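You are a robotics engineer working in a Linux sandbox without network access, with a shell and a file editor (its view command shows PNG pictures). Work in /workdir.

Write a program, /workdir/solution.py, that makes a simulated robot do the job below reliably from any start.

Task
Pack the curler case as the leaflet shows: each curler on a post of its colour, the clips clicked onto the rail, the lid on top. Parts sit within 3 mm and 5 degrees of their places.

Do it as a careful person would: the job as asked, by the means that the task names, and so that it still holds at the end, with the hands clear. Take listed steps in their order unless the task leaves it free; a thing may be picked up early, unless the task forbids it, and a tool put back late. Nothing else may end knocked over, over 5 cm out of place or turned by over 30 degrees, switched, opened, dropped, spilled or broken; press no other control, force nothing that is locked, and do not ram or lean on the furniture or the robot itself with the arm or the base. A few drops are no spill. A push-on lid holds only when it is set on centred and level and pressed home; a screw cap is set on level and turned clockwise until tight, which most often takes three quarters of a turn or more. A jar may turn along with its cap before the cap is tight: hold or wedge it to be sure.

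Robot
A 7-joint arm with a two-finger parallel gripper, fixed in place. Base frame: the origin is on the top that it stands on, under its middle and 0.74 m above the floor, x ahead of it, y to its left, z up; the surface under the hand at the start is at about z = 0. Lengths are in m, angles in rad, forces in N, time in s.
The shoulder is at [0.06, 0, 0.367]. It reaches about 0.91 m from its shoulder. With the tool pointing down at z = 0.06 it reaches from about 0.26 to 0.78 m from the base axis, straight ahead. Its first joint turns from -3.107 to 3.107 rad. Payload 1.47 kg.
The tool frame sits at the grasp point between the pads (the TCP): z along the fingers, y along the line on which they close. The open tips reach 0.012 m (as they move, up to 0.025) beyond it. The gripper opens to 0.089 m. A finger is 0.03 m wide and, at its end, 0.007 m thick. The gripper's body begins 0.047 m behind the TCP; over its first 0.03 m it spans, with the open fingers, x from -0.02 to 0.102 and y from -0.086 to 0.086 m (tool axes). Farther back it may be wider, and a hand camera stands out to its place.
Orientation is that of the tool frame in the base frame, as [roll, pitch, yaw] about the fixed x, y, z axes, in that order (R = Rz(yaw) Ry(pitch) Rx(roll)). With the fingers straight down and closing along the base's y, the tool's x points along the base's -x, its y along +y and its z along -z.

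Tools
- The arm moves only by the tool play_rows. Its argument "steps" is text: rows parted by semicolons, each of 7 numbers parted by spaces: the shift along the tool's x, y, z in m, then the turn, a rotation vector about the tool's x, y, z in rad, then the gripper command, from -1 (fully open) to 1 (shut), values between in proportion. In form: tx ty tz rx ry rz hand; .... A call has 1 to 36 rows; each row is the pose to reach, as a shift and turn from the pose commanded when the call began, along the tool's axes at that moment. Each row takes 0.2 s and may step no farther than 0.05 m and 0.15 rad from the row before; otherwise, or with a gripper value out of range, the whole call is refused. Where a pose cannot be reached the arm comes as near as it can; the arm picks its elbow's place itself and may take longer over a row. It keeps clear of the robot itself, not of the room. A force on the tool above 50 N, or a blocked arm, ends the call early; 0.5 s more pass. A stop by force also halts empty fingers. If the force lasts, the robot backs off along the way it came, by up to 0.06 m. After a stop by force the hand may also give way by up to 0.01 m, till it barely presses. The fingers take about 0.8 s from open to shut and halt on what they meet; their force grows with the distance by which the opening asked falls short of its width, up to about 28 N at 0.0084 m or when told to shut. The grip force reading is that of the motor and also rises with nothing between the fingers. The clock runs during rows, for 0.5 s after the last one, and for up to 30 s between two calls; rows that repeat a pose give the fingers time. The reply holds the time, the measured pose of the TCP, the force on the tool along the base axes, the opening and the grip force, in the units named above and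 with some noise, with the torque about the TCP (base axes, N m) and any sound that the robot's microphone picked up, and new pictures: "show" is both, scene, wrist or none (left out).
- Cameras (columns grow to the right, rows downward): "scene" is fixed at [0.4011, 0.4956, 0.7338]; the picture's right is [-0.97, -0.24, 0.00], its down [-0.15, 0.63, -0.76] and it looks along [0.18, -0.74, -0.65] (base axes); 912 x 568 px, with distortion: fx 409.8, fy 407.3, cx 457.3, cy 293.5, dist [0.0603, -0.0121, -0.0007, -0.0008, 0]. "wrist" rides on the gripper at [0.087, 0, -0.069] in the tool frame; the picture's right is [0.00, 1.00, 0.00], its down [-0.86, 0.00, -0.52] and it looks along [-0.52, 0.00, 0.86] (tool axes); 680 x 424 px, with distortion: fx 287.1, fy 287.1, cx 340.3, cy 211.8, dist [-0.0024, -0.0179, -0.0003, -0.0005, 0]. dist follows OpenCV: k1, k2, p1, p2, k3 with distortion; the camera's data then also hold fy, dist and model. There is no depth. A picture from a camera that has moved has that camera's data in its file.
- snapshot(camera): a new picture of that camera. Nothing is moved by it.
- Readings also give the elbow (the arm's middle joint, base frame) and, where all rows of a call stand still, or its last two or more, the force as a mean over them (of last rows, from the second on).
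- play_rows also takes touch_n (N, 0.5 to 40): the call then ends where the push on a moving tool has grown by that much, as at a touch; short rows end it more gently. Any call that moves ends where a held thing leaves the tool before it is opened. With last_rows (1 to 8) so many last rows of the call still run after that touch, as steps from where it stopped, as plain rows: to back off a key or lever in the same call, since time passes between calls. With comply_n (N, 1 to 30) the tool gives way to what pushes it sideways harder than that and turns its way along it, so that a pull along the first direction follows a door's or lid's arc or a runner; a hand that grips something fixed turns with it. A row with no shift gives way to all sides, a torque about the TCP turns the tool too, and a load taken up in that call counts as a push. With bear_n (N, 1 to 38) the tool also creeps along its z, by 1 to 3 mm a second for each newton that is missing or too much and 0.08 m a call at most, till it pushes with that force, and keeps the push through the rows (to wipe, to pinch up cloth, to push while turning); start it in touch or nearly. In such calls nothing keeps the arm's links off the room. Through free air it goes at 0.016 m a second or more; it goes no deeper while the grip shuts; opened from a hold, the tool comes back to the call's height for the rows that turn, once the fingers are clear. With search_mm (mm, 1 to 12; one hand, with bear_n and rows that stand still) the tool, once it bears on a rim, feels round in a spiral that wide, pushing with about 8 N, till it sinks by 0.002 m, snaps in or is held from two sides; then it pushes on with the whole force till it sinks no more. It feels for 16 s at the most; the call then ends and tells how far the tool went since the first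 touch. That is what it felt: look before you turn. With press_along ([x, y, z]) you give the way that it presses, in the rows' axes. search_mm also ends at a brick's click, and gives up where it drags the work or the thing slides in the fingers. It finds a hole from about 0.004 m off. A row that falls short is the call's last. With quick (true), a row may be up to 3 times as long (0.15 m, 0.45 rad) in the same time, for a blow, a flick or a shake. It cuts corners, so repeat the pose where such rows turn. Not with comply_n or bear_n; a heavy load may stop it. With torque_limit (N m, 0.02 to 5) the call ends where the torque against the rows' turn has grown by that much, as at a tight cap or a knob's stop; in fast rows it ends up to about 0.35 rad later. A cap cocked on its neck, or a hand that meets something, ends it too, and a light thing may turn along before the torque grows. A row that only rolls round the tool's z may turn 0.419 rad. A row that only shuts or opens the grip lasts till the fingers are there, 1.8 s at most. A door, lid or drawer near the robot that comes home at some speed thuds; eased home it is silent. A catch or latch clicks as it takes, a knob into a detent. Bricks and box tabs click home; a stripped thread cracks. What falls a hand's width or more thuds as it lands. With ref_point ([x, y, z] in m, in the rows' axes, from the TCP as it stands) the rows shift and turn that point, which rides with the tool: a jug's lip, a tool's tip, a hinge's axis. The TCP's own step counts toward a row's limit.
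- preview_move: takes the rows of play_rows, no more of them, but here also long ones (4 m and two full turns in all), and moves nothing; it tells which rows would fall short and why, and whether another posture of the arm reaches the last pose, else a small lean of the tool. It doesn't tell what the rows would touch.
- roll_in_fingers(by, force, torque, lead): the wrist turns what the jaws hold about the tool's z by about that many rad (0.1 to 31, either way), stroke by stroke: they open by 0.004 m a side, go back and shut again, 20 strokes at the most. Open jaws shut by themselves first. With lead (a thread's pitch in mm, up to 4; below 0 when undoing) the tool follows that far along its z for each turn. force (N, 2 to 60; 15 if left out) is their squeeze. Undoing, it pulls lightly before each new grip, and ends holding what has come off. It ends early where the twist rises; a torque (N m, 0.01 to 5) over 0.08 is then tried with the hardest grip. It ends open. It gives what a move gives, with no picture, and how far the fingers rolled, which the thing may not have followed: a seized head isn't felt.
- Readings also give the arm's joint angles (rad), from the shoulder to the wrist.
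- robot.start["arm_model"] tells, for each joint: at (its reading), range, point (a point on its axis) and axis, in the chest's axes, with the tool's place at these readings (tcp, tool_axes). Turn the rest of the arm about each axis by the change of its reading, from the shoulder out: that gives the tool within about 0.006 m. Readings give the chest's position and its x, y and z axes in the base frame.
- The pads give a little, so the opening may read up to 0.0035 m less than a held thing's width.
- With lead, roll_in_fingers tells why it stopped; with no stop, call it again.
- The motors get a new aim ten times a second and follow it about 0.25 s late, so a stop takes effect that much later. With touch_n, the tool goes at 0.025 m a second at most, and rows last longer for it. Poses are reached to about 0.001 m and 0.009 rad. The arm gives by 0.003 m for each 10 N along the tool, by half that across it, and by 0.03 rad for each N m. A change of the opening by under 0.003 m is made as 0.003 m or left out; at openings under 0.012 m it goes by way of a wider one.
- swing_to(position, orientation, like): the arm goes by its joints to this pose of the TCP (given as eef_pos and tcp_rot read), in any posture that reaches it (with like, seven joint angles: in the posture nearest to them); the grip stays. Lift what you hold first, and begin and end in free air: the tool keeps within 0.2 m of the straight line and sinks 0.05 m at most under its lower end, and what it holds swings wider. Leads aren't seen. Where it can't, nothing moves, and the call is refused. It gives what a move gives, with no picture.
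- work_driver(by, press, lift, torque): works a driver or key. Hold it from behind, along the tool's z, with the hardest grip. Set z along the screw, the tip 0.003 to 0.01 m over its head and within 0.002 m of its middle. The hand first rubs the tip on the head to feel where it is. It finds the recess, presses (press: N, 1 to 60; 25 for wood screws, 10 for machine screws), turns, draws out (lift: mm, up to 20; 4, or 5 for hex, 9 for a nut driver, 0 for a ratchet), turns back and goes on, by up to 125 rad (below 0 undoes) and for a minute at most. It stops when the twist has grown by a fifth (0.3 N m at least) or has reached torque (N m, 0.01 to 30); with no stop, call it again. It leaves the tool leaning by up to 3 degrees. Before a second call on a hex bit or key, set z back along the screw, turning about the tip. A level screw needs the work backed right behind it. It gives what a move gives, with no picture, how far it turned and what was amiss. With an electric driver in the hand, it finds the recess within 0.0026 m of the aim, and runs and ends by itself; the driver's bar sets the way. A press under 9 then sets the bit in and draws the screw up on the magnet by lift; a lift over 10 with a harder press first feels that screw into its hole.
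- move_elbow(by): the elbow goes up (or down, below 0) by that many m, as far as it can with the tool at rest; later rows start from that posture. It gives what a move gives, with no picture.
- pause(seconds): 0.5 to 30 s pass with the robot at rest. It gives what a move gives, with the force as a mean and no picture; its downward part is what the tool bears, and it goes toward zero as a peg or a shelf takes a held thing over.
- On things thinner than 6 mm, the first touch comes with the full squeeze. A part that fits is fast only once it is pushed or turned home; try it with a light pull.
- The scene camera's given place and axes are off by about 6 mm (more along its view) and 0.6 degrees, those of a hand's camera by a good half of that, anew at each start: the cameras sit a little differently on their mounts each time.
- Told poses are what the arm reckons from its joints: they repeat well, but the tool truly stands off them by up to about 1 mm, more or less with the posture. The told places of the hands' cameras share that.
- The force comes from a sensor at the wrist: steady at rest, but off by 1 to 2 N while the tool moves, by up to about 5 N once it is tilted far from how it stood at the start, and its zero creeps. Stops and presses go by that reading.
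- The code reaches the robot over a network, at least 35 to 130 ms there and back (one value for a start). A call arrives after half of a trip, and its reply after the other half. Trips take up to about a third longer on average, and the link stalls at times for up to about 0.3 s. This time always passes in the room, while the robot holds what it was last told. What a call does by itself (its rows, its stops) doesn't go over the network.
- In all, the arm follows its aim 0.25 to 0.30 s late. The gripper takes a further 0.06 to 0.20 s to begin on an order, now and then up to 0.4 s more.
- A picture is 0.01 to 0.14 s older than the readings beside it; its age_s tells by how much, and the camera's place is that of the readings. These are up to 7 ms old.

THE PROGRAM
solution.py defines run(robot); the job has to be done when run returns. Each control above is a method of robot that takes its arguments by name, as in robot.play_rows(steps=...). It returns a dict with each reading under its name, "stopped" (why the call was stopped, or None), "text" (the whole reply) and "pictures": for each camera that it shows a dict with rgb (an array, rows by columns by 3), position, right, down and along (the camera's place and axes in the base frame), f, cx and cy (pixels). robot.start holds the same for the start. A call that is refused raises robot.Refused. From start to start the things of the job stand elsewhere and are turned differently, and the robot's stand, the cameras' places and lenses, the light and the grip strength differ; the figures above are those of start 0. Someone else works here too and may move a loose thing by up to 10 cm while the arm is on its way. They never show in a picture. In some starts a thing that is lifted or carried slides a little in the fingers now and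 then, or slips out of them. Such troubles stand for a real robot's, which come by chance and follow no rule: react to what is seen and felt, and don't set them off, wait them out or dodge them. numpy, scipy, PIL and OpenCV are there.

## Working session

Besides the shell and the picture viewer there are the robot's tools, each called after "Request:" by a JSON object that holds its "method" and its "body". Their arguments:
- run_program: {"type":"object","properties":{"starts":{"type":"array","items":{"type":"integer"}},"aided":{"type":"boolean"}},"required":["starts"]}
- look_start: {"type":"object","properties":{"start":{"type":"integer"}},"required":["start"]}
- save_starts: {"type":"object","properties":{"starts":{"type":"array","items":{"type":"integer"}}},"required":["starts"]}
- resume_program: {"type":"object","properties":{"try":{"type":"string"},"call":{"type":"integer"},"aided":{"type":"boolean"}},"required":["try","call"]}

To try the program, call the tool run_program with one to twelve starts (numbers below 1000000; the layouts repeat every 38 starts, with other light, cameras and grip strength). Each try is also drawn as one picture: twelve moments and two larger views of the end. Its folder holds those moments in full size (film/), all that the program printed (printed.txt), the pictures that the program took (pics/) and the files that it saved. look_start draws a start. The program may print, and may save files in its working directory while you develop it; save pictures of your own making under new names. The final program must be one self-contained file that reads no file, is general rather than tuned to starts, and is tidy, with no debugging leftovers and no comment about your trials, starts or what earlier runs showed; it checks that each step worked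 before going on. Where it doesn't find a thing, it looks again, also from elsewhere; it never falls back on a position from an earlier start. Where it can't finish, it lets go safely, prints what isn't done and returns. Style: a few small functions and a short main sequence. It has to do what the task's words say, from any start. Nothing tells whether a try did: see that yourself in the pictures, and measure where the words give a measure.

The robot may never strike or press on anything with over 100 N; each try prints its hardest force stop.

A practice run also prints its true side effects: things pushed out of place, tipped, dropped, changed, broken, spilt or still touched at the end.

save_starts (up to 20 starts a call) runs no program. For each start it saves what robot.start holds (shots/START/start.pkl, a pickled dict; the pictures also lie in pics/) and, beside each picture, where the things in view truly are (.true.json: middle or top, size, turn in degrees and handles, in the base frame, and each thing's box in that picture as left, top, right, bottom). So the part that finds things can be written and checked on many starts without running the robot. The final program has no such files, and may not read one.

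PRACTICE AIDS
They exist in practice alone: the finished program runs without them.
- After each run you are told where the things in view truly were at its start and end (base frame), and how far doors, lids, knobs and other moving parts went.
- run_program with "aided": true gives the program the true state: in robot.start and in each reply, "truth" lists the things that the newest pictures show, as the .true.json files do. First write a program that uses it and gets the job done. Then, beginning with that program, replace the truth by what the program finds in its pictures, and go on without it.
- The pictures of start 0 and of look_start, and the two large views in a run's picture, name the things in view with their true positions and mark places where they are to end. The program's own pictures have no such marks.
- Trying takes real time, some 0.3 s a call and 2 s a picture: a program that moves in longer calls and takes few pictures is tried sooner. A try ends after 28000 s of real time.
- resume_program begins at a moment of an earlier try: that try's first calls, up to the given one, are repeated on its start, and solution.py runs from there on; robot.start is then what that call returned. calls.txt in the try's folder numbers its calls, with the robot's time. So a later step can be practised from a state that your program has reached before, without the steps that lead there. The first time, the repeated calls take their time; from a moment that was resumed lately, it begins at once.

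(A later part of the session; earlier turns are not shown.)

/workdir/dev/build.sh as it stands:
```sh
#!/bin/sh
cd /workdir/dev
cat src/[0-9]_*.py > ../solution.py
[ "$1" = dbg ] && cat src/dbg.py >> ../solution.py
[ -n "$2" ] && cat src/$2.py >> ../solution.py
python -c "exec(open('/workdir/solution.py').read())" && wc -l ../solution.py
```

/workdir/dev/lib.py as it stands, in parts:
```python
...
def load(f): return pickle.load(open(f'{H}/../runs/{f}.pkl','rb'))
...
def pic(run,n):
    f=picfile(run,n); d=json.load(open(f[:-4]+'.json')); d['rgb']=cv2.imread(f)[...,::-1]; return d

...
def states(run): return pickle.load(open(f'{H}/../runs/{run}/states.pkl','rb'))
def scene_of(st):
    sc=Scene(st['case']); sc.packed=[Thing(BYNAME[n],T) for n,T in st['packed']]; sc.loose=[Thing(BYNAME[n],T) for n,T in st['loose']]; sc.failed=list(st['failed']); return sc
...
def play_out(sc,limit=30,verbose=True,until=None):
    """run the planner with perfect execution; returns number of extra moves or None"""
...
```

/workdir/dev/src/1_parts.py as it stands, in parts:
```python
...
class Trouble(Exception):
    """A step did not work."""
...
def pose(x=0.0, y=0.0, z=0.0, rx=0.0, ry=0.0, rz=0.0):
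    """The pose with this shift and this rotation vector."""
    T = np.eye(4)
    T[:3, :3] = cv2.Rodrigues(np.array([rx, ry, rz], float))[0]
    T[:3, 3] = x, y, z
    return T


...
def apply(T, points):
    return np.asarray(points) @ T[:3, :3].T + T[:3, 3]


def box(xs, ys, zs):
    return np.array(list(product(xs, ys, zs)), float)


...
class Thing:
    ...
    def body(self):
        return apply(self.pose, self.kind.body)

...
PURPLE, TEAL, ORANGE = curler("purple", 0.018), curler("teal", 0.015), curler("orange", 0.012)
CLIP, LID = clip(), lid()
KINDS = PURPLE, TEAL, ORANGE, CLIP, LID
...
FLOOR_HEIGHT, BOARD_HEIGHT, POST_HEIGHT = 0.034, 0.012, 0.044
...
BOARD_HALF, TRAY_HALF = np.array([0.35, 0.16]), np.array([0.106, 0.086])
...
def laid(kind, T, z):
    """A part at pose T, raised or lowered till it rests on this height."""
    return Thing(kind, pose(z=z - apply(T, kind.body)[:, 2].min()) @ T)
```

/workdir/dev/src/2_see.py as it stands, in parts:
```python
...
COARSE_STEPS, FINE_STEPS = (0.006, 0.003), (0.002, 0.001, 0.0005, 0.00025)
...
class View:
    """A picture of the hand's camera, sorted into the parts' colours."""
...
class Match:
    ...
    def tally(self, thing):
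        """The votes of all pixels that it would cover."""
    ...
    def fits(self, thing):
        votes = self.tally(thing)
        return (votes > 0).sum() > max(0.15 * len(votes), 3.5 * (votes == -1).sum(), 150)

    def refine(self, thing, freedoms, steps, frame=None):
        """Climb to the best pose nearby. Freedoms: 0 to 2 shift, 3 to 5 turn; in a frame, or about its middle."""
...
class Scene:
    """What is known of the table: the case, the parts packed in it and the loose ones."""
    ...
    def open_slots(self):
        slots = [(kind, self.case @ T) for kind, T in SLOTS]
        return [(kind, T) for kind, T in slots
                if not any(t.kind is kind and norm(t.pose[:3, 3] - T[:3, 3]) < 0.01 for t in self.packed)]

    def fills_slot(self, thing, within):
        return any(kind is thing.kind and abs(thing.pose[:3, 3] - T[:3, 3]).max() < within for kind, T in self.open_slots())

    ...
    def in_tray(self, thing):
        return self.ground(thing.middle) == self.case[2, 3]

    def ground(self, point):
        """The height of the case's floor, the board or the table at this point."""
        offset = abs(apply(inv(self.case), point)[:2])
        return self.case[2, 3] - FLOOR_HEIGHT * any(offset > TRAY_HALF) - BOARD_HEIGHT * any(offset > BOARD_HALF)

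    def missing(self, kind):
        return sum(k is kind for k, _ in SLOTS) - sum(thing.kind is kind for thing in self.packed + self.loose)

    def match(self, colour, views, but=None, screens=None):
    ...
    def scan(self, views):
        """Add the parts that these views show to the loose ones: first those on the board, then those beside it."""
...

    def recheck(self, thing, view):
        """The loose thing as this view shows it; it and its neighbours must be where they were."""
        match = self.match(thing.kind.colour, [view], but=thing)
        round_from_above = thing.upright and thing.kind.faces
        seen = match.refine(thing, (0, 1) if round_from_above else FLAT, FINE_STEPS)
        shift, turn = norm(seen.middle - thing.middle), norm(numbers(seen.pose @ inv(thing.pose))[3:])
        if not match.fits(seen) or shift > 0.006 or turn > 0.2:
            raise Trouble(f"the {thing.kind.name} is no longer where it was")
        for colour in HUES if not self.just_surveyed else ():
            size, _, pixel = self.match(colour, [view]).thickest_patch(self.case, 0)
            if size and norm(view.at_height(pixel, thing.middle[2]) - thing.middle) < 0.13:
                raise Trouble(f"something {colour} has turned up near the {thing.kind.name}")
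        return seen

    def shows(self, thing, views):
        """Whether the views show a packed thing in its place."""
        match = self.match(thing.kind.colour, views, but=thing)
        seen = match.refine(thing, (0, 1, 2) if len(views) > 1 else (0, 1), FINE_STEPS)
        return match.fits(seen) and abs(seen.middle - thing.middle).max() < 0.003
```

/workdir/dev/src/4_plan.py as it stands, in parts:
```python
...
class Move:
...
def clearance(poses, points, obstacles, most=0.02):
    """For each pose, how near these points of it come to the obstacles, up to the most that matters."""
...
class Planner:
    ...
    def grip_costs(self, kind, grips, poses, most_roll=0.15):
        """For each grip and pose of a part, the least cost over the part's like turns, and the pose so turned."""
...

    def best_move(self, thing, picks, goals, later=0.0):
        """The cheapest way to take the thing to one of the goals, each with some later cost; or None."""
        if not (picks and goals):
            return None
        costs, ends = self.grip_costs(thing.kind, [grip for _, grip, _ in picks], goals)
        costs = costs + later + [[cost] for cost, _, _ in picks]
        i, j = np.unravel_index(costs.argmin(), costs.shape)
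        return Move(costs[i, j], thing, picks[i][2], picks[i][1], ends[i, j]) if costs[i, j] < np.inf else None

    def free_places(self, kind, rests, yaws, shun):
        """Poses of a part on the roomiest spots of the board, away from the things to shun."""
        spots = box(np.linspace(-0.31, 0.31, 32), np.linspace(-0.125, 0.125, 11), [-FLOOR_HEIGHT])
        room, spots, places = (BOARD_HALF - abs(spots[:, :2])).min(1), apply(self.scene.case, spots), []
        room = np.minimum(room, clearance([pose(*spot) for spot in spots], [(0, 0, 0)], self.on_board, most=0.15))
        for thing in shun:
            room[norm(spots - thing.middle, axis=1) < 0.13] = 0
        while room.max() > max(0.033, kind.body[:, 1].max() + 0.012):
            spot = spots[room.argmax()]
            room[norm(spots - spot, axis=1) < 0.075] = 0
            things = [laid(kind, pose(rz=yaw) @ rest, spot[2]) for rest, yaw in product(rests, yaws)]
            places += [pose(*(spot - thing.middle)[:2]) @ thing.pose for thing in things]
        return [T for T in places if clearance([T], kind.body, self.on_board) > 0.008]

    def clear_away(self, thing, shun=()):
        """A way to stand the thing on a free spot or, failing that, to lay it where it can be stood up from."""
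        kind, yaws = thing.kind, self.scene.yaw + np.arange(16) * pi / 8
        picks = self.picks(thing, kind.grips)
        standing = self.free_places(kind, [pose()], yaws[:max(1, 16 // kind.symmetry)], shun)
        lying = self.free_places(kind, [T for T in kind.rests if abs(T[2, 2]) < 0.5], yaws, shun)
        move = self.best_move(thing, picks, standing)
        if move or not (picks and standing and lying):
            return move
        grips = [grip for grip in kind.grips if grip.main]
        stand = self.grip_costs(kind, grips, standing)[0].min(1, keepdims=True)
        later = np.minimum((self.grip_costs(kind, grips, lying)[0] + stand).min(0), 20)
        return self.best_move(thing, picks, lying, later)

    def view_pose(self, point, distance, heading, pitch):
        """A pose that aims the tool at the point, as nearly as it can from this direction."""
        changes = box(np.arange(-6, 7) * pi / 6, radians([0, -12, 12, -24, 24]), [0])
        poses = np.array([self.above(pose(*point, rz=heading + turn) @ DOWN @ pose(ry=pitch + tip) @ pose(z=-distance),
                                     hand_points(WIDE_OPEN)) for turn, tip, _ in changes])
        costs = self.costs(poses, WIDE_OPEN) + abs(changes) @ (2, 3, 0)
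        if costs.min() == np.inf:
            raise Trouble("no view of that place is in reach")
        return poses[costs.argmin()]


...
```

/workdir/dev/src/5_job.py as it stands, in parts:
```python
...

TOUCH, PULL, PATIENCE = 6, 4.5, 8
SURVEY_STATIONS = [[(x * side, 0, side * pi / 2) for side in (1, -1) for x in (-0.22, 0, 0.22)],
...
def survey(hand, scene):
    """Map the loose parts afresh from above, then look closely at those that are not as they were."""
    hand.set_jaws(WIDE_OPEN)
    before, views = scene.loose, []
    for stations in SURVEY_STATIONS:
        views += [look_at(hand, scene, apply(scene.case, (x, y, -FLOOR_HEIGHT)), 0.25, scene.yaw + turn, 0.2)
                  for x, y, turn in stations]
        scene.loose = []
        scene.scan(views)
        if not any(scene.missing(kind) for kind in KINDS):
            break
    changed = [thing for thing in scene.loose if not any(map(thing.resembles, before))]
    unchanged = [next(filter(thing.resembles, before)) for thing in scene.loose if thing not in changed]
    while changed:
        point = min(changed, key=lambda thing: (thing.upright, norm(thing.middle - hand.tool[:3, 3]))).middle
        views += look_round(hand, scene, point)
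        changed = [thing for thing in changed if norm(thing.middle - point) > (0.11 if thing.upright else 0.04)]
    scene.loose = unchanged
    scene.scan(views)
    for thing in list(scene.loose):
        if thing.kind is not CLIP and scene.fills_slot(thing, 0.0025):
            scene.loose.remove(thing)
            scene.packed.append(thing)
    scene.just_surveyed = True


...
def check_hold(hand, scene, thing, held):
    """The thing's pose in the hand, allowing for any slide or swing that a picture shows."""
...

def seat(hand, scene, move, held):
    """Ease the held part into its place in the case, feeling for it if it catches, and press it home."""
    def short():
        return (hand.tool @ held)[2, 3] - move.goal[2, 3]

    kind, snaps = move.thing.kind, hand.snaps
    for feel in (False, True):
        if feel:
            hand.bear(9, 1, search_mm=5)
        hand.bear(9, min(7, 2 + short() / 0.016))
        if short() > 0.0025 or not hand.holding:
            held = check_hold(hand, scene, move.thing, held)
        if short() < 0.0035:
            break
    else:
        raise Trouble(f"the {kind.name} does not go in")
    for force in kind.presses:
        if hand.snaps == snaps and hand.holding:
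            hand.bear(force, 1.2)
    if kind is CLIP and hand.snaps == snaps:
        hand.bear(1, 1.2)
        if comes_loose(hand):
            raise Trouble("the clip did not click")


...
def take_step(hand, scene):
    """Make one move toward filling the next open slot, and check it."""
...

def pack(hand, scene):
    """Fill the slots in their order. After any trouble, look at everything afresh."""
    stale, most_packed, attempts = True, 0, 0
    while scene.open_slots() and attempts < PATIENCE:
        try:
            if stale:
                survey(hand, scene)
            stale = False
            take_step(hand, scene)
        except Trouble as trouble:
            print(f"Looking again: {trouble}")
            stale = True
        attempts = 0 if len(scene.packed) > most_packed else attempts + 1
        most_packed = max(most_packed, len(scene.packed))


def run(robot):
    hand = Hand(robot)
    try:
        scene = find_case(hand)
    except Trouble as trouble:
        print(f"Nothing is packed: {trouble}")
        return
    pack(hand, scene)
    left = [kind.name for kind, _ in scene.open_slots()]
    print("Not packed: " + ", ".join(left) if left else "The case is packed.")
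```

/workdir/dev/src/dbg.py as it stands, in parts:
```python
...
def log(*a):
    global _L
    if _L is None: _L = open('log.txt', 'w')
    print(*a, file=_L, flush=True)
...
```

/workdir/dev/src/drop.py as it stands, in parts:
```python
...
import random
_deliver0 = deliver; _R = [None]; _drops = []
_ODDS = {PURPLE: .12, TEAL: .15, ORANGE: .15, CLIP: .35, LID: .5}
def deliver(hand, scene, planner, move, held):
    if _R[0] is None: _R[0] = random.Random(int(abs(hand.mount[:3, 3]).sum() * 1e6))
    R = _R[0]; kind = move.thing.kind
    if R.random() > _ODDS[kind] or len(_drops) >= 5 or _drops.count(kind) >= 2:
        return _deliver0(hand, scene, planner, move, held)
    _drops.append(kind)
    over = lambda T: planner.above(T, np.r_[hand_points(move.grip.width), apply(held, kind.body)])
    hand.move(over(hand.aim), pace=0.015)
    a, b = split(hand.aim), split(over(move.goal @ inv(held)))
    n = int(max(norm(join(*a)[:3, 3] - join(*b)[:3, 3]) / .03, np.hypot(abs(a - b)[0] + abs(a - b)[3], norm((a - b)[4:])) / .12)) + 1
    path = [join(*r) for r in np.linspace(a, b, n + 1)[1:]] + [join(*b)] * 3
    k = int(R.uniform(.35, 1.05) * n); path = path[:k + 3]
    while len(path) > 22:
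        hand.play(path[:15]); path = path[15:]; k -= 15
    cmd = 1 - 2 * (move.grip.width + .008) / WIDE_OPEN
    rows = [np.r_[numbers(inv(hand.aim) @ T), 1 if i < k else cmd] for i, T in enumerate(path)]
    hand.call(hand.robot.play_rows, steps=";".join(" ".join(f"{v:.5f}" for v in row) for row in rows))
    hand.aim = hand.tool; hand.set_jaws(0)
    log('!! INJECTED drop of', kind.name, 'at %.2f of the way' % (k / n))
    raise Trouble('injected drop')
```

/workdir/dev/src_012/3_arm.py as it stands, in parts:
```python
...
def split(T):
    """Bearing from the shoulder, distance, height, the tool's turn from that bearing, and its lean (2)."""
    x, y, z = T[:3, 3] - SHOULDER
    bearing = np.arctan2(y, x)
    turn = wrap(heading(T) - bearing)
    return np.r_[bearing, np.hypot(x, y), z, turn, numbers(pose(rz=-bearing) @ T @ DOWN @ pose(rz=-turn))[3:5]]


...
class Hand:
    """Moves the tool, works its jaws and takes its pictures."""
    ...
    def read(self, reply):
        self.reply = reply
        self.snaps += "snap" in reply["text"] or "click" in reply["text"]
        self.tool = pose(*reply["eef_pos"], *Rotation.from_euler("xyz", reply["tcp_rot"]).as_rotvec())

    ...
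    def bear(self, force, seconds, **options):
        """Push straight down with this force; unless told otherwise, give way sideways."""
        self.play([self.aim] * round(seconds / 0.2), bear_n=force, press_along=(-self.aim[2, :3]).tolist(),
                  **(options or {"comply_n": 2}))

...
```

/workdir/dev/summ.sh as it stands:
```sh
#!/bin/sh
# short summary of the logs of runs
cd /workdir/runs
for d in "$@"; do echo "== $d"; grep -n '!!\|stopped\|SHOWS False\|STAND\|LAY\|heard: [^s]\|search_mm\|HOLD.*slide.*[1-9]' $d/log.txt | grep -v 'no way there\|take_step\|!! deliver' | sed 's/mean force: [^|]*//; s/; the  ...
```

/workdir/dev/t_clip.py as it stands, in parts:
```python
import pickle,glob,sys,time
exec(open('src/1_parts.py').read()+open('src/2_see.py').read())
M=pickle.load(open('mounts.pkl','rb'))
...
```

```bash
cd /workdir/dev; python - <<'EOF'
p='src/4_plan.py'; s=open(p).read()
old=s[s.index('    def best_move('):s.index('    def view_pose(')]
new='''    def best_move(self, thing, picks, goals, later=0.0):
        """The cheapest way to take the thing to one of the goals, each with some later cost; or None."""
        if not (picks and goals):
            return None
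        costs, ends = self.grip_costs(thing.kind, [grip for _, grip, _ in picks], goals)
        costs = costs + later + [[cost] for cost, _, _ in picks]
        i, j = np.unravel_index(costs.argmin(), costs.shape)
        return Move(costs[i, j], thing, picks[i][2], picks[i][1], ends[i, j]) if costs[i, j] < np.inf else None

    def free_places(self, kind, rests, yaws, spacing, shun):
        """Poses of a part on the roomiest spots of the board, away from the things to shun."""
        spots = box(np.linspace(-0.31, 0.31, 32), np.linspace(-0.125, 0.125, 11), [-FLOOR_HEIGHT])
        room, spots, places = (BOARD_HALF - abs(spots[:, :2])).min(1), apply(self.scene.case, spots), []
        room = np.minimum(room, clearance([pose(*spot) for spot in spots], [(0, 0, 0)], self.on_board, most=0.15))
        for thing in shun:
            room[norm(spots - thing.middle, axis=1) < 0.13] = 0
        while room.max() > max(0.033, kind.body[:, 1].max() + 0.012):
            spot = spots[room.argmax()]
            room[norm(spots - spot, axis=1) < spacing] = 0
            things = [laid(kind, pose(rz=yaw) @ rest, spot[2]) for rest, yaw in product(rests, yaws)]
            places += [pose(*(spot - thing.middle)[:2]) @ thing.pose for thing in things]
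        return [T for T in places if clearance([T], kind.body, self.on_board) > 0.008]

    def place_costs(self, thing, places):
        """Short ways are best, and spots well inside the board."""
        points = np.reshape([Thing(thing.kind, T).middle for T in places], (-1, 3))
        to_edge = (BOARD_HALF - abs(apply(inv(self.scene.case), points)[:, :2])).min(1)
        return 5 * norm(points - thing.middle, axis=1) + 20 * np.maximum(0, 0.1 - to_edge)

    def clear_away(self, thing, shun=()):
        """A way to stand the thing on a free spot or, failing that, to lay it where it can be stood up from."""
        kind, yaws = thing.kind, self.scene.yaw + np.arange(16) * pi / 8
        picks = self.picks(thing, kind.grips)
        standing = self.free_places(kind, [pose()], yaws[:max(1, 16 // kind.symmetry)], 0.045, shun)
        lying = self.free_places(kind, [T for T in kind.rests if abs(T[2, 2]) < 0.5], yaws, 0.075, shun)
        move = self.best_move(thing, picks, standing, self.place_costs(thing, standing))
        if move or not (picks and standing and lying):
            return move
        grips = [grip for grip in kind.grips if grip.main]
        stand = (self.grip_costs(kind, grips, standing)[0] + self.place_costs(thing, standing)).min(1, keepdims=True)
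        later = np.minimum((self.grip_costs(kind, grips, lying)[0] + stand).min(0), 20)
        return self.best_move(thing, picks, lying, later + self.place_costs(thing, lying))

'''
s=s.replace(old,new); open(p,'w').write(s)
p='src/5_job.py'; s=open(p).read()
old=s[s.index('def pack(hand, scene):'):s.index('def run(robot):')]
new='''def pack(hand, scene):
    """Fill the slots in their order. After any trouble, look at everything afresh."""
    stale, most_packed, patience = True, 0, PATIENCE
    while scene.open_slots() and patience > 0:
        try:
            if stale:
                survey(hand, scene)
            stale = False
            take_step(hand, scene)
        except Trouble as trouble:
            print(f"Looking again: {trouble}")
            stale = True
        patience = PATIENCE if len(scene.packed) > most_packed else patience - (4 if stale else 1)
        most_packed = max(most_packed, len(scene.packed))


'''
s=s.replace(old,new).replace("TOUCH, PULL, PATIENCE = 6, 4.5, 8","TOUCH, PULL, PATIENCE = 6, 4.5, 36"); open(p,'w').write(s)
EOF
cat > t_e2.py <<'EOF'
from lib import *
def at(run,look):
    S,T=states(run); return scene_of([s for n,s in S if n=='take_step' and s['look']>=look][0])
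for run,look in [('013_start15',91),('013_start16',77),('013_start16',132),('013_start17',77),('013_start18',49),('013_start18',107),('012_start13',44)]:
    print(run,look); print('  extra',play_out(at(run,look)))
EOF
python t_e2.py | cut -c1-170
```

```text
013_start15 91
  17s cost 8.20 w 25 orange at [429. -22.  24.] | [433.  -7.  45.] hd -105 p 15 r 0 -> [424.   6.  45.] hd 90 p 15 r 0 LAY
  3s cost 3.39 w 25 orange at [424.  22.  24.] | [424.  35.  43.] hd -90 p 45 r -0 -> [402.  -0.  59.] hd 45 p -45 r 0 UP
  extra 2
013_start16 77
  3s cost 3.65 w 25 orange at [438. -16.  24.] | [447.   2.  41.] hd -118 p 60 r 0 -> [404.  -5.  66.] hd 30 p -30 r 0 UP
  extra 1
013_start16 132
  11s cost 2.00 w 25 orange at [ 520. -148.   79.] | [ 520. -145.  107.] hd 90 p -6 r 0 -> [392. -13.  73.] hd -0 p -6 r 0 UP
  10s cost 1.89 w 31 teal c at [ 523. -216.   79.] | [ 523. -216.  107.] hd 45 p 0 r 0 -> [ 675. -265.   73.] hd -150 p 0 r 0 UP
  1s cost 3.40 w 18 clip at [ 530. -177.   64.] | [ 538. -179.   98.] hd -14 p -18 r -1 -> [327. -47.  65.] hd 45 p -16 r 0 UP
  extra 3
013_start17 77
  10s cost 2.35 w 37 purple at [ 417. -181.   80.] | [ 417. -179.  107.] hd 90 p -6 r 0 -> [392. -14.  73.] hd -0 p -6 r 0 UP
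  1s cost 4.39 w 22 clip at [ 422. -142.   69.] | [ 425. -146.  101.] hd -16 p -9 r -4 -> [322. -85.  64.] hd -0 p -8 r 0 UP
  extra 2
013_start18 49
  2s cost 4.31 w 37 purple at [ 464. -123.   90.] | [ 490. -152.  112.] hd -51 p -44 r 2 -> [368. -21.  90.] hd -75 p 30 r 0 UP
  extra 1
013_start18 107
  11s cost 1.95 w 25 orange at [ 485. -112.   79.] | [ 486. -114.  107.] hd -45 p -6 r 0 -> [391. -14.  73.] hd 0 p -6 r 0 UP
  10s cost 2.37 w 25 orange at [ 520. -147.   79.] | [ 520. -145.  107.] hd 90 p -6 r 0 -> [324. -53.  73.] hd -15 p -6 r 0 UP
  3s cost 2.50 w 18 clip at [ 510. -118.   66.] | [ 514. -117.  100.] hd 8 p -9 r 0 -> [349.  27.  65.] hd -22 p -8 r 0 UP
  extra 3
012_start13 44
  10s cost 7.72 w 37 purple at [342. 105.  30.] | [342. 104.  51.] hd -114 p 15 r 0 -> [341. 108.  51.] hd 135 p 15 r 0 LAY
  1s cost 4.00 w 37 purple at [342. 107.  30.] | [326. 122.  45.] hd 135 p -45 r 0 -> [342. 121.  67.] hd -90 p 45 r 0 UP
  11s cost 8.57 w 31 teal c at [273. -98.  27.] | [279. -87.  48.] hd -116 p 15 r 0 -> [510. -20.  48.] hd -68 p 15 r 0 LAY
  2s cost 3.10 w 31 teal c at [514. -32.  27.] | [510. -21.  45.] hd -68 p 45 r 0 -> [364. -46.  57.] hd -120 p -45 r 0 UP
  extra 4
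```

```bash
cd /workdir/dev; python - <<'EOF'
from lib import *
S,T=states('012_start8')
print([(len(s['packed']),s['call']) for n,s in S if n=='take_step'])
EOF
sed -n '1,3p;268,272p;322,332p' ../runs/012_start8/calls.txt | cut -c1-150; ls ../shots
```

```text
[(0, 36), (1, 54), (2, 73), (3, 91), (4, 109), (5, 127), (6, 146), (6, 183), (7, 201), (8, 219), (9, 237), (10, 260), (11, 280), (12, 303), (13, 325)]
1 1.4 s play_rows
2 5.1 s swing_to
3 5.2 s snapshot
268 541.9 s play_rows
269 544.0 s play_rows
270 546.6 s play_rows
271 549.5 s play_rows
272 549.5 s snapshot
322 658.1 s play_rows
323 659.7 s play_rows
324 661.6 s play_rows
325 662.8 s play_rows
326 666.4 s play_rows
327 666.5 s snapshot
328 670.6 s play_rows
329 670.7 s snapshot
330 674.9 s play_rows
331 675.0 s snapshot
332 676.6 s play_rows
0
1
10
11
12
13
14
15
16
17
18
19
2
20
21
22
23
24
25
26
27
28
29
3
30
31
32
33
34
35
36
37
4
5
6
7
8
9
```

Request:
{"method": "save_starts", "body": {"starts": [8]}}

```text
shots/8: start.pkl, pics/000_scene.true.json, pics/000_wrist.true.json
```

```bash
cd /workdir/dev; cat > mkresume.py <<'EOF'
"""mkresume.py run call extra-code : writes src/resume.py (practice only) with the state of that try at that call"""
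from lib import *
run,call=sys.argv[1],int(sys.argv[2])
S,T=states(run); name,st=[(n,s) for n,s in S if s['call']==call and n!='check_hold'][0]
model=pickle.load(open(f"../shots/{run.split('start')[1]}/start.pkl",'rb'))['arm_model']
L=lambda T:np.round(T,6).tolist()
lit=dict(case=L(st['case']),mount=L(st['mount']),packed=[(n,L(T)) for n,T in st['packed']],loose=[(n,L(T)) for n,T in st['loose']],model={k:np.array(v).tolist() for k,v in model.items()})
open('src/resume.py','w').write(open('src/drop.py').read()+f'''
_ST={lit!r}
def run(robot):
    class R:
        start=dict(robot.start,arm_model=_ST['model'])
        def __getattr__(self,n): return getattr(robot,n)
    hand=Hand(R()); hand.mount=np.array(_ST['mount']); scene=Scene(np.array(_ST['case'])); by={{k.name:k for k in KINDS}}
    scene.packed=[Thing(by[n],np.array(T)) for n,T in _ST['packed']]; scene.loose=[Thing(by[n],np.array(T)) for n,T in _ST['loose']]
    _calls[0]={call}
    pack(hand,scene)
    print('left',[k.name for k,_ in scene.open_slots()])
'''+(sys.argv[3] if len(sys.argv)>3 else '')+'\n')
EOF
python - <<'EOF'
p='/workdir/dev/src/drop.py'; s=open(p).read()
s=s.replace("_drops = []","_drops = []; _PLAN = None")
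s=s.replace('''    if R.random() > _ODDS[kind] or len(_drops) >= 5 or _drops.count(kind) >= 2:
''','''    if (R.random() > _ODDS[kind] or len(_drops) >= 4 or _drops.count(kind) >= 2) if _PLAN is None else not (_PLAN and _PLAN[0][0] is kind and scene.fills_slot(Thing(kind, move.goal), .001)):
''')
s=s.replace("k = int(R.uniform(.35, 1.05) * n)","k = int((R.uniform(.0, 1.05) if _PLAN is None else _PLAN.pop(0)[1]) * n)")
open(p,'w').write(s)
EOF
python mkresume.py 012_start8 325 '_PLAN=[(LID,0.0),(LID,0.3),(LID,0.9)]' && ./build.sh dbg resume
```

```text
1200 ../solution.py
```

Request:
{"method": "resume_program", "body": {"try": "012_start8", "call": 325, "aided": true}}

```text
start 8: the program ran to its end; ended at 2524 s after 879 calls; force stops 0; side effects: none; picture: runs/015_start8/film.png
truly, at the start (base frame, m): large purple curler middle [0.339, 0.114, 0.045], turned 135.0 degrees; large purple curler middle [0.384, -0.033, 0.045], turned 135.0 degrees; large purple curler middle [0.285, -0.036, 0.045], turned 135.0 degrees; medium teal curler middle [0.435, 0.018, 0.045], turned 135.0 degrees; medium teal curler middle [0.288, 0.063, 0.045], turned 135.0 degrees; medium teal curler middle [0.333, -0.084, 0.045], turned 135.0 degrees; small orange curler middle [0.387, 0.066, 0.045], turned 135.0 degrees; small orange curler middle [0.336, 0.015, 0.045], turned 135.0 degrees; small orange curler middle [0.237, 0.012, 0.045], turned 135.0 degrees; curler case lid middle [0.614, -0.373, 0.06], turned 135.0 degrees; pink curler clip middle [0.778, -0.311, 0.031], turned 135.0 degrees; pink curler clip middle [0.737, -0.27, 0.031], turned 135.0 degrees; pink curler clip middle [0.696, -0.229, 0.031], turned 135.0 degrees; pink curler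 clip middle [0.655, -0.188, 0.031], turned 135.0 degrees; curler case middle [0.474, -0.17, 0.051], turned 135.0 degrees; roller case work board middle [0.474, -0.17, 0.009], turned 135.0 degrees
truly, at the end (base frame, m): large purple curler middle [0.452, -0.217, 0.079], turned 71.0 degrees; large purple curler middle [0.487, -0.252, 0.079], turned 117.0 degrees; large purple curler middle [0.418, -0.181, 0.079], turned 110.0 degrees; medium teal curler middle [0.488, -0.181, 0.079], turned -166.0 degrees; medium teal curler middle [0.523, -0.217, 0.079], turned 169.0 degrees; medium teal curler middle [0.554, -0.213, 0.079], turned -173.0 degrees; small orange curler middle [0.396, -0.013, 0.045], turned -169.0 degrees; small orange curler middle [0.521, -0.149, 0.079], turned 2.0 degrees; small orange curler middle [0.485, -0.114, 0.079], turned -172.0 degrees; curler case lid middle [0.614, -0.373, 0.06], turned 135.0 degrees; pink curler clip middle [0.409, -0.05, 0.026], turned 139.0 degrees; pink curler clip middle [0.432, -0.108, 0.083], turned -45.0 degrees; pink curler clip middle [0.384, -0.152, 0.074], turned 135.0 degrees; pink curler clip middle [0.409, -0.128, 0.074], turned 134.0 degrees; curler case middle [0.474, -0.17, 0.051], turned 134.0 degrees; roller case work board middle [0.474, -0.17, 0.009], turned 135.0 degrees
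Looking again: a teal curler is not in its place
Looking again: a teal curler is not in its place
Looking again: something teal has turned up near the teal curler
Looking again: the teal curler does not go in
Looking again: something teal has turned up near the teal curler
Looking again: something orange has turned up near the purple curler
Looking again: a teal curler is not in its place
Looking again: the jaws did not close on the orange curler as they should
Looking again: stopped in row 10: the held thing left the tool; the commanded pose is now the measured one
Looking again: something pink has turned up near the orange curler
Looking again: the orange curler does not go in
Looking again: the orange curler does not go in
Looking again: the orange curler does not go in
Looking again: the orange curler does not go in
Looking again: the orange curler does not go in
left ['orange curler', 'lid']
```

```bash
cd /workdir/dev; ./summ.sh 015_start8 | cut -c1-170 | head -70; python - <<'EOF'
from lib import *
S,T=states('015_start8')
seen={}
for n in range(1,7):
    for x in T[n]: seen[(x['name'],tuple(x['centre']))]=x['tilt']
for k,v in seen.items(): print(k,v)
EOF
```

```text
== 015_start8
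43:  SHOWS False teal c [ 523.5 -216.    78.5] tilt 0.0 yaw -135.2  ERR [ 25.5  -0.  -28.5] true tilt 47 yaw 60.0 seen [10.   5.5  2. ] q 0.32/0.13
52:  SHOWS False teal c [ 523.5 -216.    78.5] tilt 0.0 yaw -135.2  ERR [ 25.5  -0.  -28.5] true tilt 47 yaw 60.0 seen [-11.2   1.7  30. ] q 0.53/0.09
101:    c403 t807 r4 {'touch_n': 6} [ 529.  -213.   174.2] F [0.5, -0.1, -0.1] gap 0.032 stopped in row 2: the force on the tool changed by as much as was asked; the comm
105:    c406 t819 r5 {'bear_n': 9, 'search_mm': 5} [ 544.7 -208.6  105.3] F [0.0, 0.0, 1.1] gap 0.032 | the tool went since the first touch: [0.0004, 0.0011, -0.0526] | s
113:  SHOWS False teal c [ 523.5 -216.    78.5] tilt 0.0 yaw 44.8  ERR [-19.5  -6.   -0.5] true tilt 0 yaw 176.0 seen [19.5  6.   0. ] q 0.59/0.00
122:  SHOWS False teal c [ 523.5 -216.    78.5] tilt 0.0 yaw 44.8  ERR [-19.5  -6.   -0.5] true tilt 0 yaw 176.0 seen [19.5  6.7  0.5] q 0.80/0.00
166:     [ 488. -254.  105.] hd -90 p -6 r 0 -> [392. -13.  71.] hd -0 p -6 r 0 STAND
199:     [ 510. -219.  100.] hd -39 p -22 r 3 -> [ 654. -199.   42.] hd -90 p -0 r 0 LAY
203:!! recheck Trouble: something teal has turned up near the teal curler
204:!! pick_up Trouble: something teal has turned up near the teal curler
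281:  HOLD teal c [ 519.5 -220.3  158.8] tilt 16.6 yaw -135.2  ERR [-4.5 -4.3 -2.2] true tilt 0 yaw -25.0 slide [  14.2    0.     0.2    0.  -291.8    0.5]
283:    c538 t1110 r4 {'touch_n': 6} [ 517.2 -222.8  169.7] F [0.1, -0.8, 0.9] gap 0.0308 stopped in row 2: the force on the tool changed by as much as was asked; the com
287:    c541 t1129 r5 {'bear_n': 9, 'search_mm': 5} [ 513.2 -225.6  148.2] F [0.3, -0.5, 0.6] gap 0.0308 | the tool went since the first touch: [-0.0048, -0.0022, -0.0212
291:!! seat Trouble: the teal curler does not go in
337:     [ 489. -254.  105.] hd -75 p -6 r 0 -> [392. -13.  71.] hd -0 p -6 r 0 STAND
373:     [ 501. -224.  118.] hd -43 p -15 r 0 -> [329. -84.  84.] hd -0 p -15 r 0 STAND
377:!! recheck Trouble: something teal has turned up near the teal curler
378:!! pick_up Trouble: something teal has turned up near the teal curler
423:     [ 501. -223.  118.] hd -44 p -15 r 0 -> [328. -81.  84.] hd 15 p -15 r 0 STAND
461:!! recheck Trouble: something orange has turned up near the purple curler
462:!! pick_up Trouble: something orange has turned up near the purple curler
568:  SHOWS False teal c [ 488.2 -180.5   78.5] tilt 0.0 yaw 44.8  ERR [-33.8  35.5  -0.5] true tilt 0 yaw 154.0 seen [ -9.    4.8 -14.2] q 0.20/0.00
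577:  SHOWS False teal c [ 488.2 -180.5   78.5] tilt 0.0 yaw 44.8  ERR [-33.8  35.5  -0.5] true tilt 0 yaw 154.0 seen [-15.   5. -25.] q 0.19/0.00
614:     [ 555. -179.  106.] hd -75 p 10 r 0 -> [392. -17.  72.] hd 120 p 10 r 0 STAND
622:!! pick_up Trouble: the jaws did not close on the orange curler as they should
695:     [365. 130.  42.] hd 113 p -45 r 0 -> [395.   5.  58.] hd -105 p 45 r 0 STAND
706:    c853 t1749 r10  [365.3 128.  161. ] F [0.9, -0.1, -0.1] gap 0.0 | heard: thud | stopped in row 10: the held thing left the tool
747:     [342. 126.  42.] hd 109 p -45 r 0 -> [399.   3.  58.] hd -120 p 45 r 0 STAND
787:!! recheck Trouble: something pink has turned up near the orange curler
788:!! pick_up Trouble: something pink has turned up near the orange curler
841:    c954 t1952 r4 {'touch_n': 6} [ 554.4 -186.   172.3] F [1.4, -0.2, 0.4] gap 0.0252 stopped in row 2: the force on the tool changed by as much as was asked; the com
845:    c957 t1976 r5 {'bear_n': 9, 'search_mm': 5} [ 559.6 -185.3  171.7] F [-0.1, 0.6, 8.2] gap 0.0252 | the tool went since the first touch: [0.0045, 0.0008, -0.0005]
849:!! seat Trouble: the orange curler does not go in
910:    c1006 t2077 r4 {'touch_n': 6} [ 557.7 -182.9  171.8] F [1.3, -0.1, 1.1] gap 0.0256 stopped in row 2: the force on the tool changed by as much as was asked; the co
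914:    c1009 t2101 r5 {'bear_n': 9, 'search_mm': 5} [ 560.7 -177.6  172.1] F [1.2, 0.4, 8.6] gap 0.0256 | the tool went since the first touch: [0.0016, 0.0054, 0.0001]
918:!! seat Trouble: the orange curler does not go in
980:    c1059 t2205 r4 {'touch_n': 6} [ 554.8 -184.7  172.1] F [1.3, -0.2, 1.6] gap 0.026 stopped in row 2: the force on the tool changed by as much as was asked; the com
984:    c1062 t2229 r5 {'bear_n': 9, 'search_mm': 5} [ 556.4 -179.1  172. ] F [0.2, -0.6, 10.0] gap 0.026 | the tool went since the first touch: [0.0009, 0.0056, -0.0001]
988:!! seat Trouble: the orange curler does not go in
1050:    c1112 t2330 r4 {'touch_n': 6} [ 556.4 -183.   171.7] F [1.4, -0.2, 0.8] gap 0.026 stopped in row 2: the force on the tool changed by as much as was asked; the co
1054:    c1115 t2353 r5 {'bear_n': 9, 'search_mm': 5} [ 554.4 -184.7  137.4] F [4.3, 1.6, 7.7] gap 0.026 | the tool went since the first touch: [-0.0019, -0.0008, 0.0]
1058:!! seat Trouble: the orange curler does not go in
1133:    c1177 t2495 r5 {'bear_n': 9, 'search_mm': 5} [ 555.3 -185.   137.4] F [0.5, 2.8, 9.9] gap 0.0248 | the tool went since the first touch: [-0.001, -0.0007, 0.0001]
1137:!! seat Trouble: the orange curler does not go in
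('large purple curler', (0.451, -0.216, 0.079)) 0
('large purple curler', (0.487, -0.252, 0.079)) 0
('large purple curler', (0.417, -0.181, 0.079)) 0
('medium teal curler', (0.498, -0.216, 0.107)) 47
('medium teal curler', (0.288, 0.063, 0.045)) 0
('medium teal curler', (0.333, -0.084, 0.045)) 0
('small orange curler', (0.369, 0.118, 0.024)) 90
('small orange curler', (0.519, -0.148, 0.079)) 0
('small orange curler', (0.484, -0.113, 0.079)) 0
('curler case lid', (0.614, -0.373, 0.06)) 0
('pink curler clip', (0.409, -0.051, 0.027)) 94
('pink curler clip', (0.431, -0.107, 0.083)) 47
('pink curler clip', (0.383, -0.151, 0.074)) 0
('pink curler clip', (0.408, -0.127, 0.074)) 0
('curler case', (0.473, -0.169, 0.051)) 0
('roller case work board', (0.474, -0.17, 0.009)) 0
```

View /workdir/runs/015_start8/film.png

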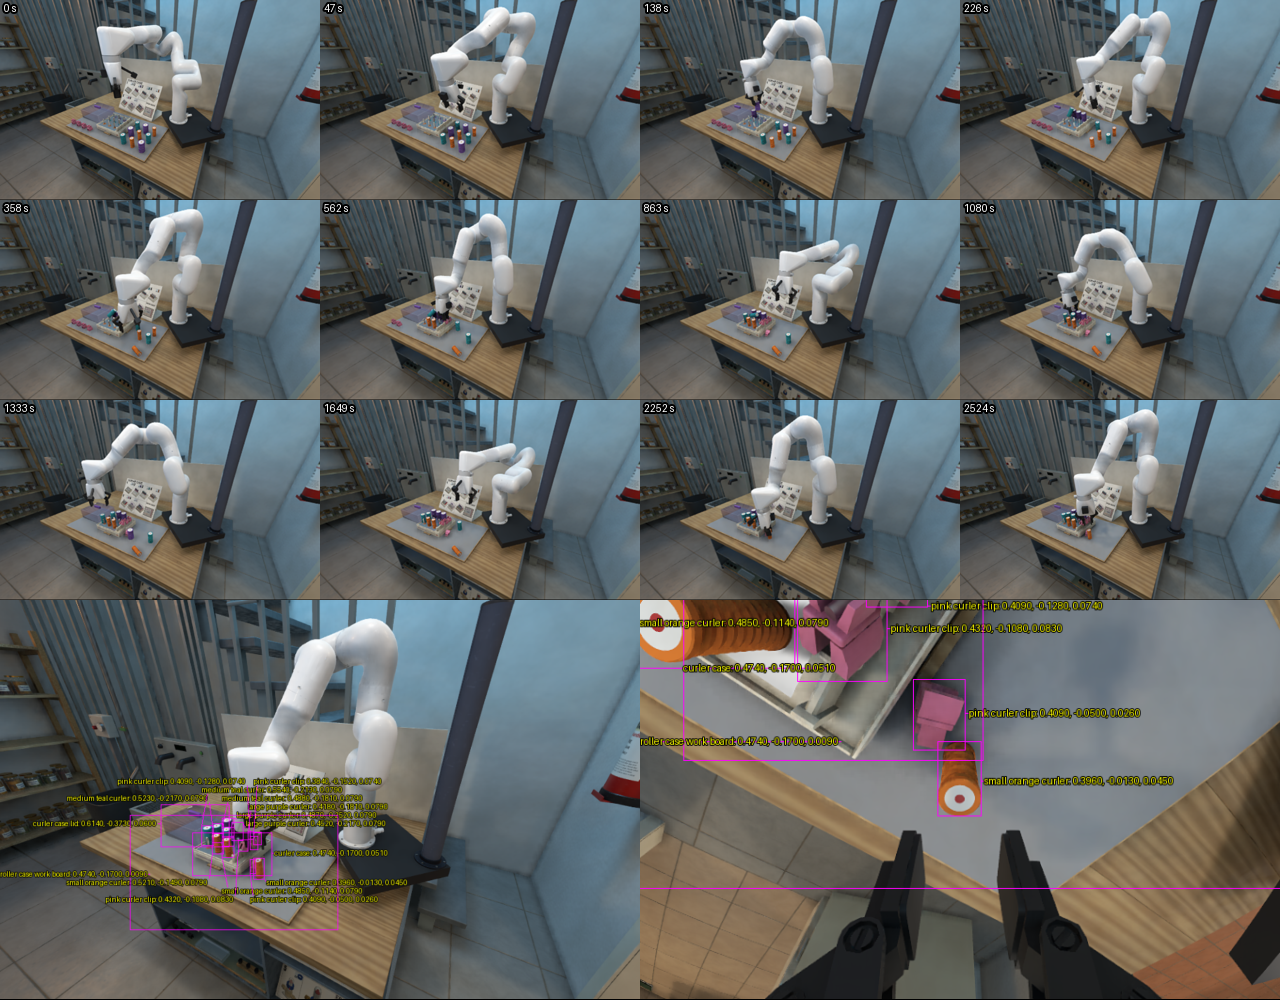

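```bash
cd /workdir/dev; cat > t_p.py <<'EOF'
from lib import *
import re
offs=[]
for f in glob.glob('../runs/01[23]_*/log.txt'):
    for l in open(f):
        if 'SEAT off' in l: offs.append(np.array(re.search(r'\[([^\]]*)\]',l).group(1).split(),float))
offs=np.array(offs); print(len(offs),'lateral',np.percentile(norm(offs[:,:2],axis=1),[50,90,99,100]),'z',np.percentile(offs[:,2],[0,50,90,100]))
def q(sc,t,vs):
    v=sc.match(t.kind.colour,vs,but=t).tally(t); return '%.2f/%.2f'%((v>0).mean(),(v==-1).mean())
for run in ['012_start7','012_start8','012_start11','012_start13','012_start14']:
    S,T=states(run); st=[s for n,s in S if n=='take_step'][-1]; sc=scene_of(st); n=st['look']
    vs=[View(pic(run,k),st['mount']) for k in (n+1,n+2,n+3)]
    out=[]
    for t in sc.packed:
        if t.kind is CLIP:
            m=sc.match('pink',vs,but=t); s=m.refine(t,(0,1,2),FINE_STEPS); out.append((sc.shows(t,vs),((s.middle-t.middle)*1000).round(1).tolist()))
    print(run,out)
    N=max(T); vs=[View(pic(run,k),st['mount']) for k in (N-2,N-1,N)]
    sc.loose=[Thing(LID,sc.case)]
    print('   under lid',[q(sc,t,vs) for t in sc.packed])
for run,a in [('013_start16',121),('013_start17',81),('013_start18',99),('015_start8',1)]:
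    S,T=states(run); st=[s for n,s in S if n=='survey' and s['look']==a-1][0]; sc=scene_of(st); sc.loose=[]
    vs=[View(pic(run,k),st['mount']) for k in range(a,a+6)]
    print(run,[q(sc,t,vs) for t in sc.packed])
EOF
python t_p.py
```

```text
109 lateral [0.64031242 1.20663807 2.01836952 3.25729949] z [-1.9  -0.1   0.64  2.9 ]
012_start7 [(np.True_, [-0.5, 1.0, -2.0]), (np.True_, [-1.0, 0.5, -1.5]), (np.True_, [-0.8, 0.5, -1.5]), (np.True_, [-0.8, 0.8, -1.3])]
   under lid ['0.29/0.00', '0.41/0.00', '0.37/0.00', '0.27/0.00', '0.00/0.00', '0.09/0.00', '0.24/0.00', '0.21/0.00', '0.21/0.00', '0.00/0.00', '0.01/0.00', '0.24/0.00', '0.30/0.00']
012_start8 [(np.True_, [-0.8, 0.8, -1.3]), (np.True_, [-1.0, 1.0, -1.8]), (np.True_, [-0.7, 1.0, -0.5]), (np.True_, [-0.5, 0.5, -0.3])]
   under lid ['0.25/0.00', '0.26/0.00', '0.20/0.00', '0.12/0.00', '0.00/0.00', '0.01/0.00', '0.18/0.00', '0.14/0.00', '0.17/0.00', '0.10/0.00', '0.13/0.00', '0.44/0.00', '0.45/0.00']
012_start11 [(np.True_, [-0.8, 0.7, -1.0]), (np.True_, [-1.5, 1.5, -2.5]), (np.True_, [-0.5, 0.8, -0.2]), (np.True_, [-0.8, 0.5, 0.0])]
   under lid ['0.28/0.00', '0.32/0.00', '0.26/0.00', '0.11/0.00', '0.00/0.00', '0.04/0.00', '0.20/0.00', '0.13/0.00', '0.18/0.00', '0.18/0.00', '0.16/0.00', '0.42/0.00', '0.64/0.00']
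012_start13 [(np.True_, [-1.3, 1.0, -2.0]), (np.True_, [-2.0, 1.0, -2.8]), (np.True_, [-0.8, 0.8, -0.8]), (np.True_, [-0.2, 0.0, 1.5])]
   under lid ['0.35/0.00', '0.46/0.00', '0.38/0.00', '0.19/0.00', '0.00/0.00', '0.09/0.00', '0.24/0.00', '0.20/0.00', '0.22/0.00', '0.02/0.00', '0.02/0.00', '0.29/0.00', '0.40/0.00']
012_start14 [(np.True_, [-1.2, 1.0, -2.0]), (np.False_, [-2.0, 1.5, -3.5]), (np.True_, [-1.2, 0.8, -0.8]), (np.True_, [-0.8, 0.8, -1.0])]
   under lid ['0.44/0.00', '0.46/0.00', '0.41/0.00', '0.32/0.00', '0.06/0.00', '0.15/0.00', '0.26/0.00', '0.25/0.00', '0.24/0.00', '0.22/0.00', '0.23/0.00', '0.48/0.00', '0.68/0.00']
013_start16 ['0.47/0.01', '0.45/0.00', '0.54/0.00', '0.42/0.00', '0.41/0.00', '0.53/0.00', '0.42/0.00', '0.41/0.00', '0.50/0.00', '0.62/0.00']
013_start17 ['0.49/0.00', '0.56/0.01', '0.45/0.00', '0.43/0.01', '0.54/0.01', '0.44/0.00', '0.42/0.01', '0.50/0.01']
013_start18 ['0.47/0.00', '0.43/0.00', '0.51/0.00', '0.38/0.01', '0.39/0.00', '0.50/0.01', '0.41/0.01', '0.40/0.00', '0.49/0.00', '0.68/0.00', '0.76/0.00', '0.74/0.00']
015_start8 ['0.48/0.00', '0.31/0.00', '0.59/0.00', '0.17/0.14', '0.10/0.05', '0.10/0.02', '0.13/0.07', '0.41/0.00', '0.49/0.00', '0.72/0.00', '0.92/0.00', '0.77/0.00', '0.01/0.00']
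```

```bash
cd /workdir/dev; python - <<'EOF'
p='src/2_see.py'; s=open(p).read()
s=s.replace('''        return self.ground(thing.middle) == self.case[2, 3]''','''        return any(self.ground(point) == self.case[2, 3] for point in (thing.middle, *thing.body))''')
s=s.replace('''    def recheck(self, thing, view):''','''    def review(self, views):
        """Strike off the packed things that these views do not bear out, unless the lid lies over them."""
        if not any(thing.kind is LID and self.in_tray(thing) for thing in self.loose):
            self.packed = [t for t in self.packed if self.match(t.kind.colour, views, but=t).fits(t)]

    def recheck(self, thing, view):''')
open(p,'w').write(s)
p='src/5_job.py'; s=open(p).read()
s=s.replace('''        scene.scan(views)
        if not any(scene.missing(kind) for kind in KINDS):''','''        scene.scan(views)
        scene.review(views)
        if not any(scene.missing(kind) for kind in KINDS):''')
old=s[s.index('def seat(hand'):s.index('    for force in kind.presses:')]
new='''def seat(hand, scene, move, held):
    """Ease the held part into its place in the case, feeling for it if it catches, and press it home."""
    def miss():
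        return (hand.tool @ held - move.goal)[:3, 3]

    kind, snaps = move.thing.kind, hand.snaps
    for feel in (False, True):
        if feel:
            hand.bear(9, 1, search_mm=5)
        hand.bear(9, min(7, 2 + miss()[2] / 0.016))
        if miss()[2] > 0.0025 or not hand.holding:
            held = check_hold(hand, scene, move.thing, held)
        if miss()[2] < 0.0035:
            break
    if miss()[2] >= 0.0035 or norm(miss()[:2]) > 0.007:
        raise Trouble(f"the {kind.name} does not go into its place")
'''
s=s.replace(old,new)
open(p,'w').write(s)
p='src/drop.py'; s=open(p).read()
s=s.replace('''_R[0] = random.Random(int(abs(hand.mount[:3, 3]).sum() * 1e6))''','''_R[0] = random.Random(int(abs(hand.mount[:3, 3]).sum() * 1e6))''')
s=s.replace("_ODDS = {PURPLE: .12, TEAL: .15, ORANGE: .15, CLIP: .35, LID: .5}","_ODDS = {PURPLE: .06, TEAL: .06, ORANGE: .06, CLIP: .25, LID: 1}")
s=s.replace("len(_drops) >= 4 or _drops.count(kind) >= 2","len(_drops) >= 6 or _drops.count(kind) >= 2")
open(p,'w').write(s)
EOF
./build.sh dbg drop; python t_e2.py | tail -6 | cut -c1-150
```

```text
1194 ../solution.py
012_start13 44
  9s cost 7.72 w 37 purple at [342. 105.  30.] | [342. 104.  51.] hd -114 p 15 r 0 -> [341. 108.  51.] hd 135 p 15 r 0 LAY
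  1s cost 4.00 w 37 purple at [342. 107.  30.] | [326. 122.  45.] hd 135 p -45 r 0 -> [342. 121.  67.] hd -90 p 45 r 0 UP
  10s cost 8.57 w 31 teal c at [273. -98.  27.] | [279. -87.  48.] hd -116 p 15 r 0 -> [510. -20.  48.] hd -68 p 15 r 0 LAY
  1s cost 3.10 w 31 teal c at [514. -32.  27.] | [510. -21.  45.] hd -68 p 45 r 0 -> [364. -46.  57.] hd -120 p -45 r 0 UP
  extra 4
```

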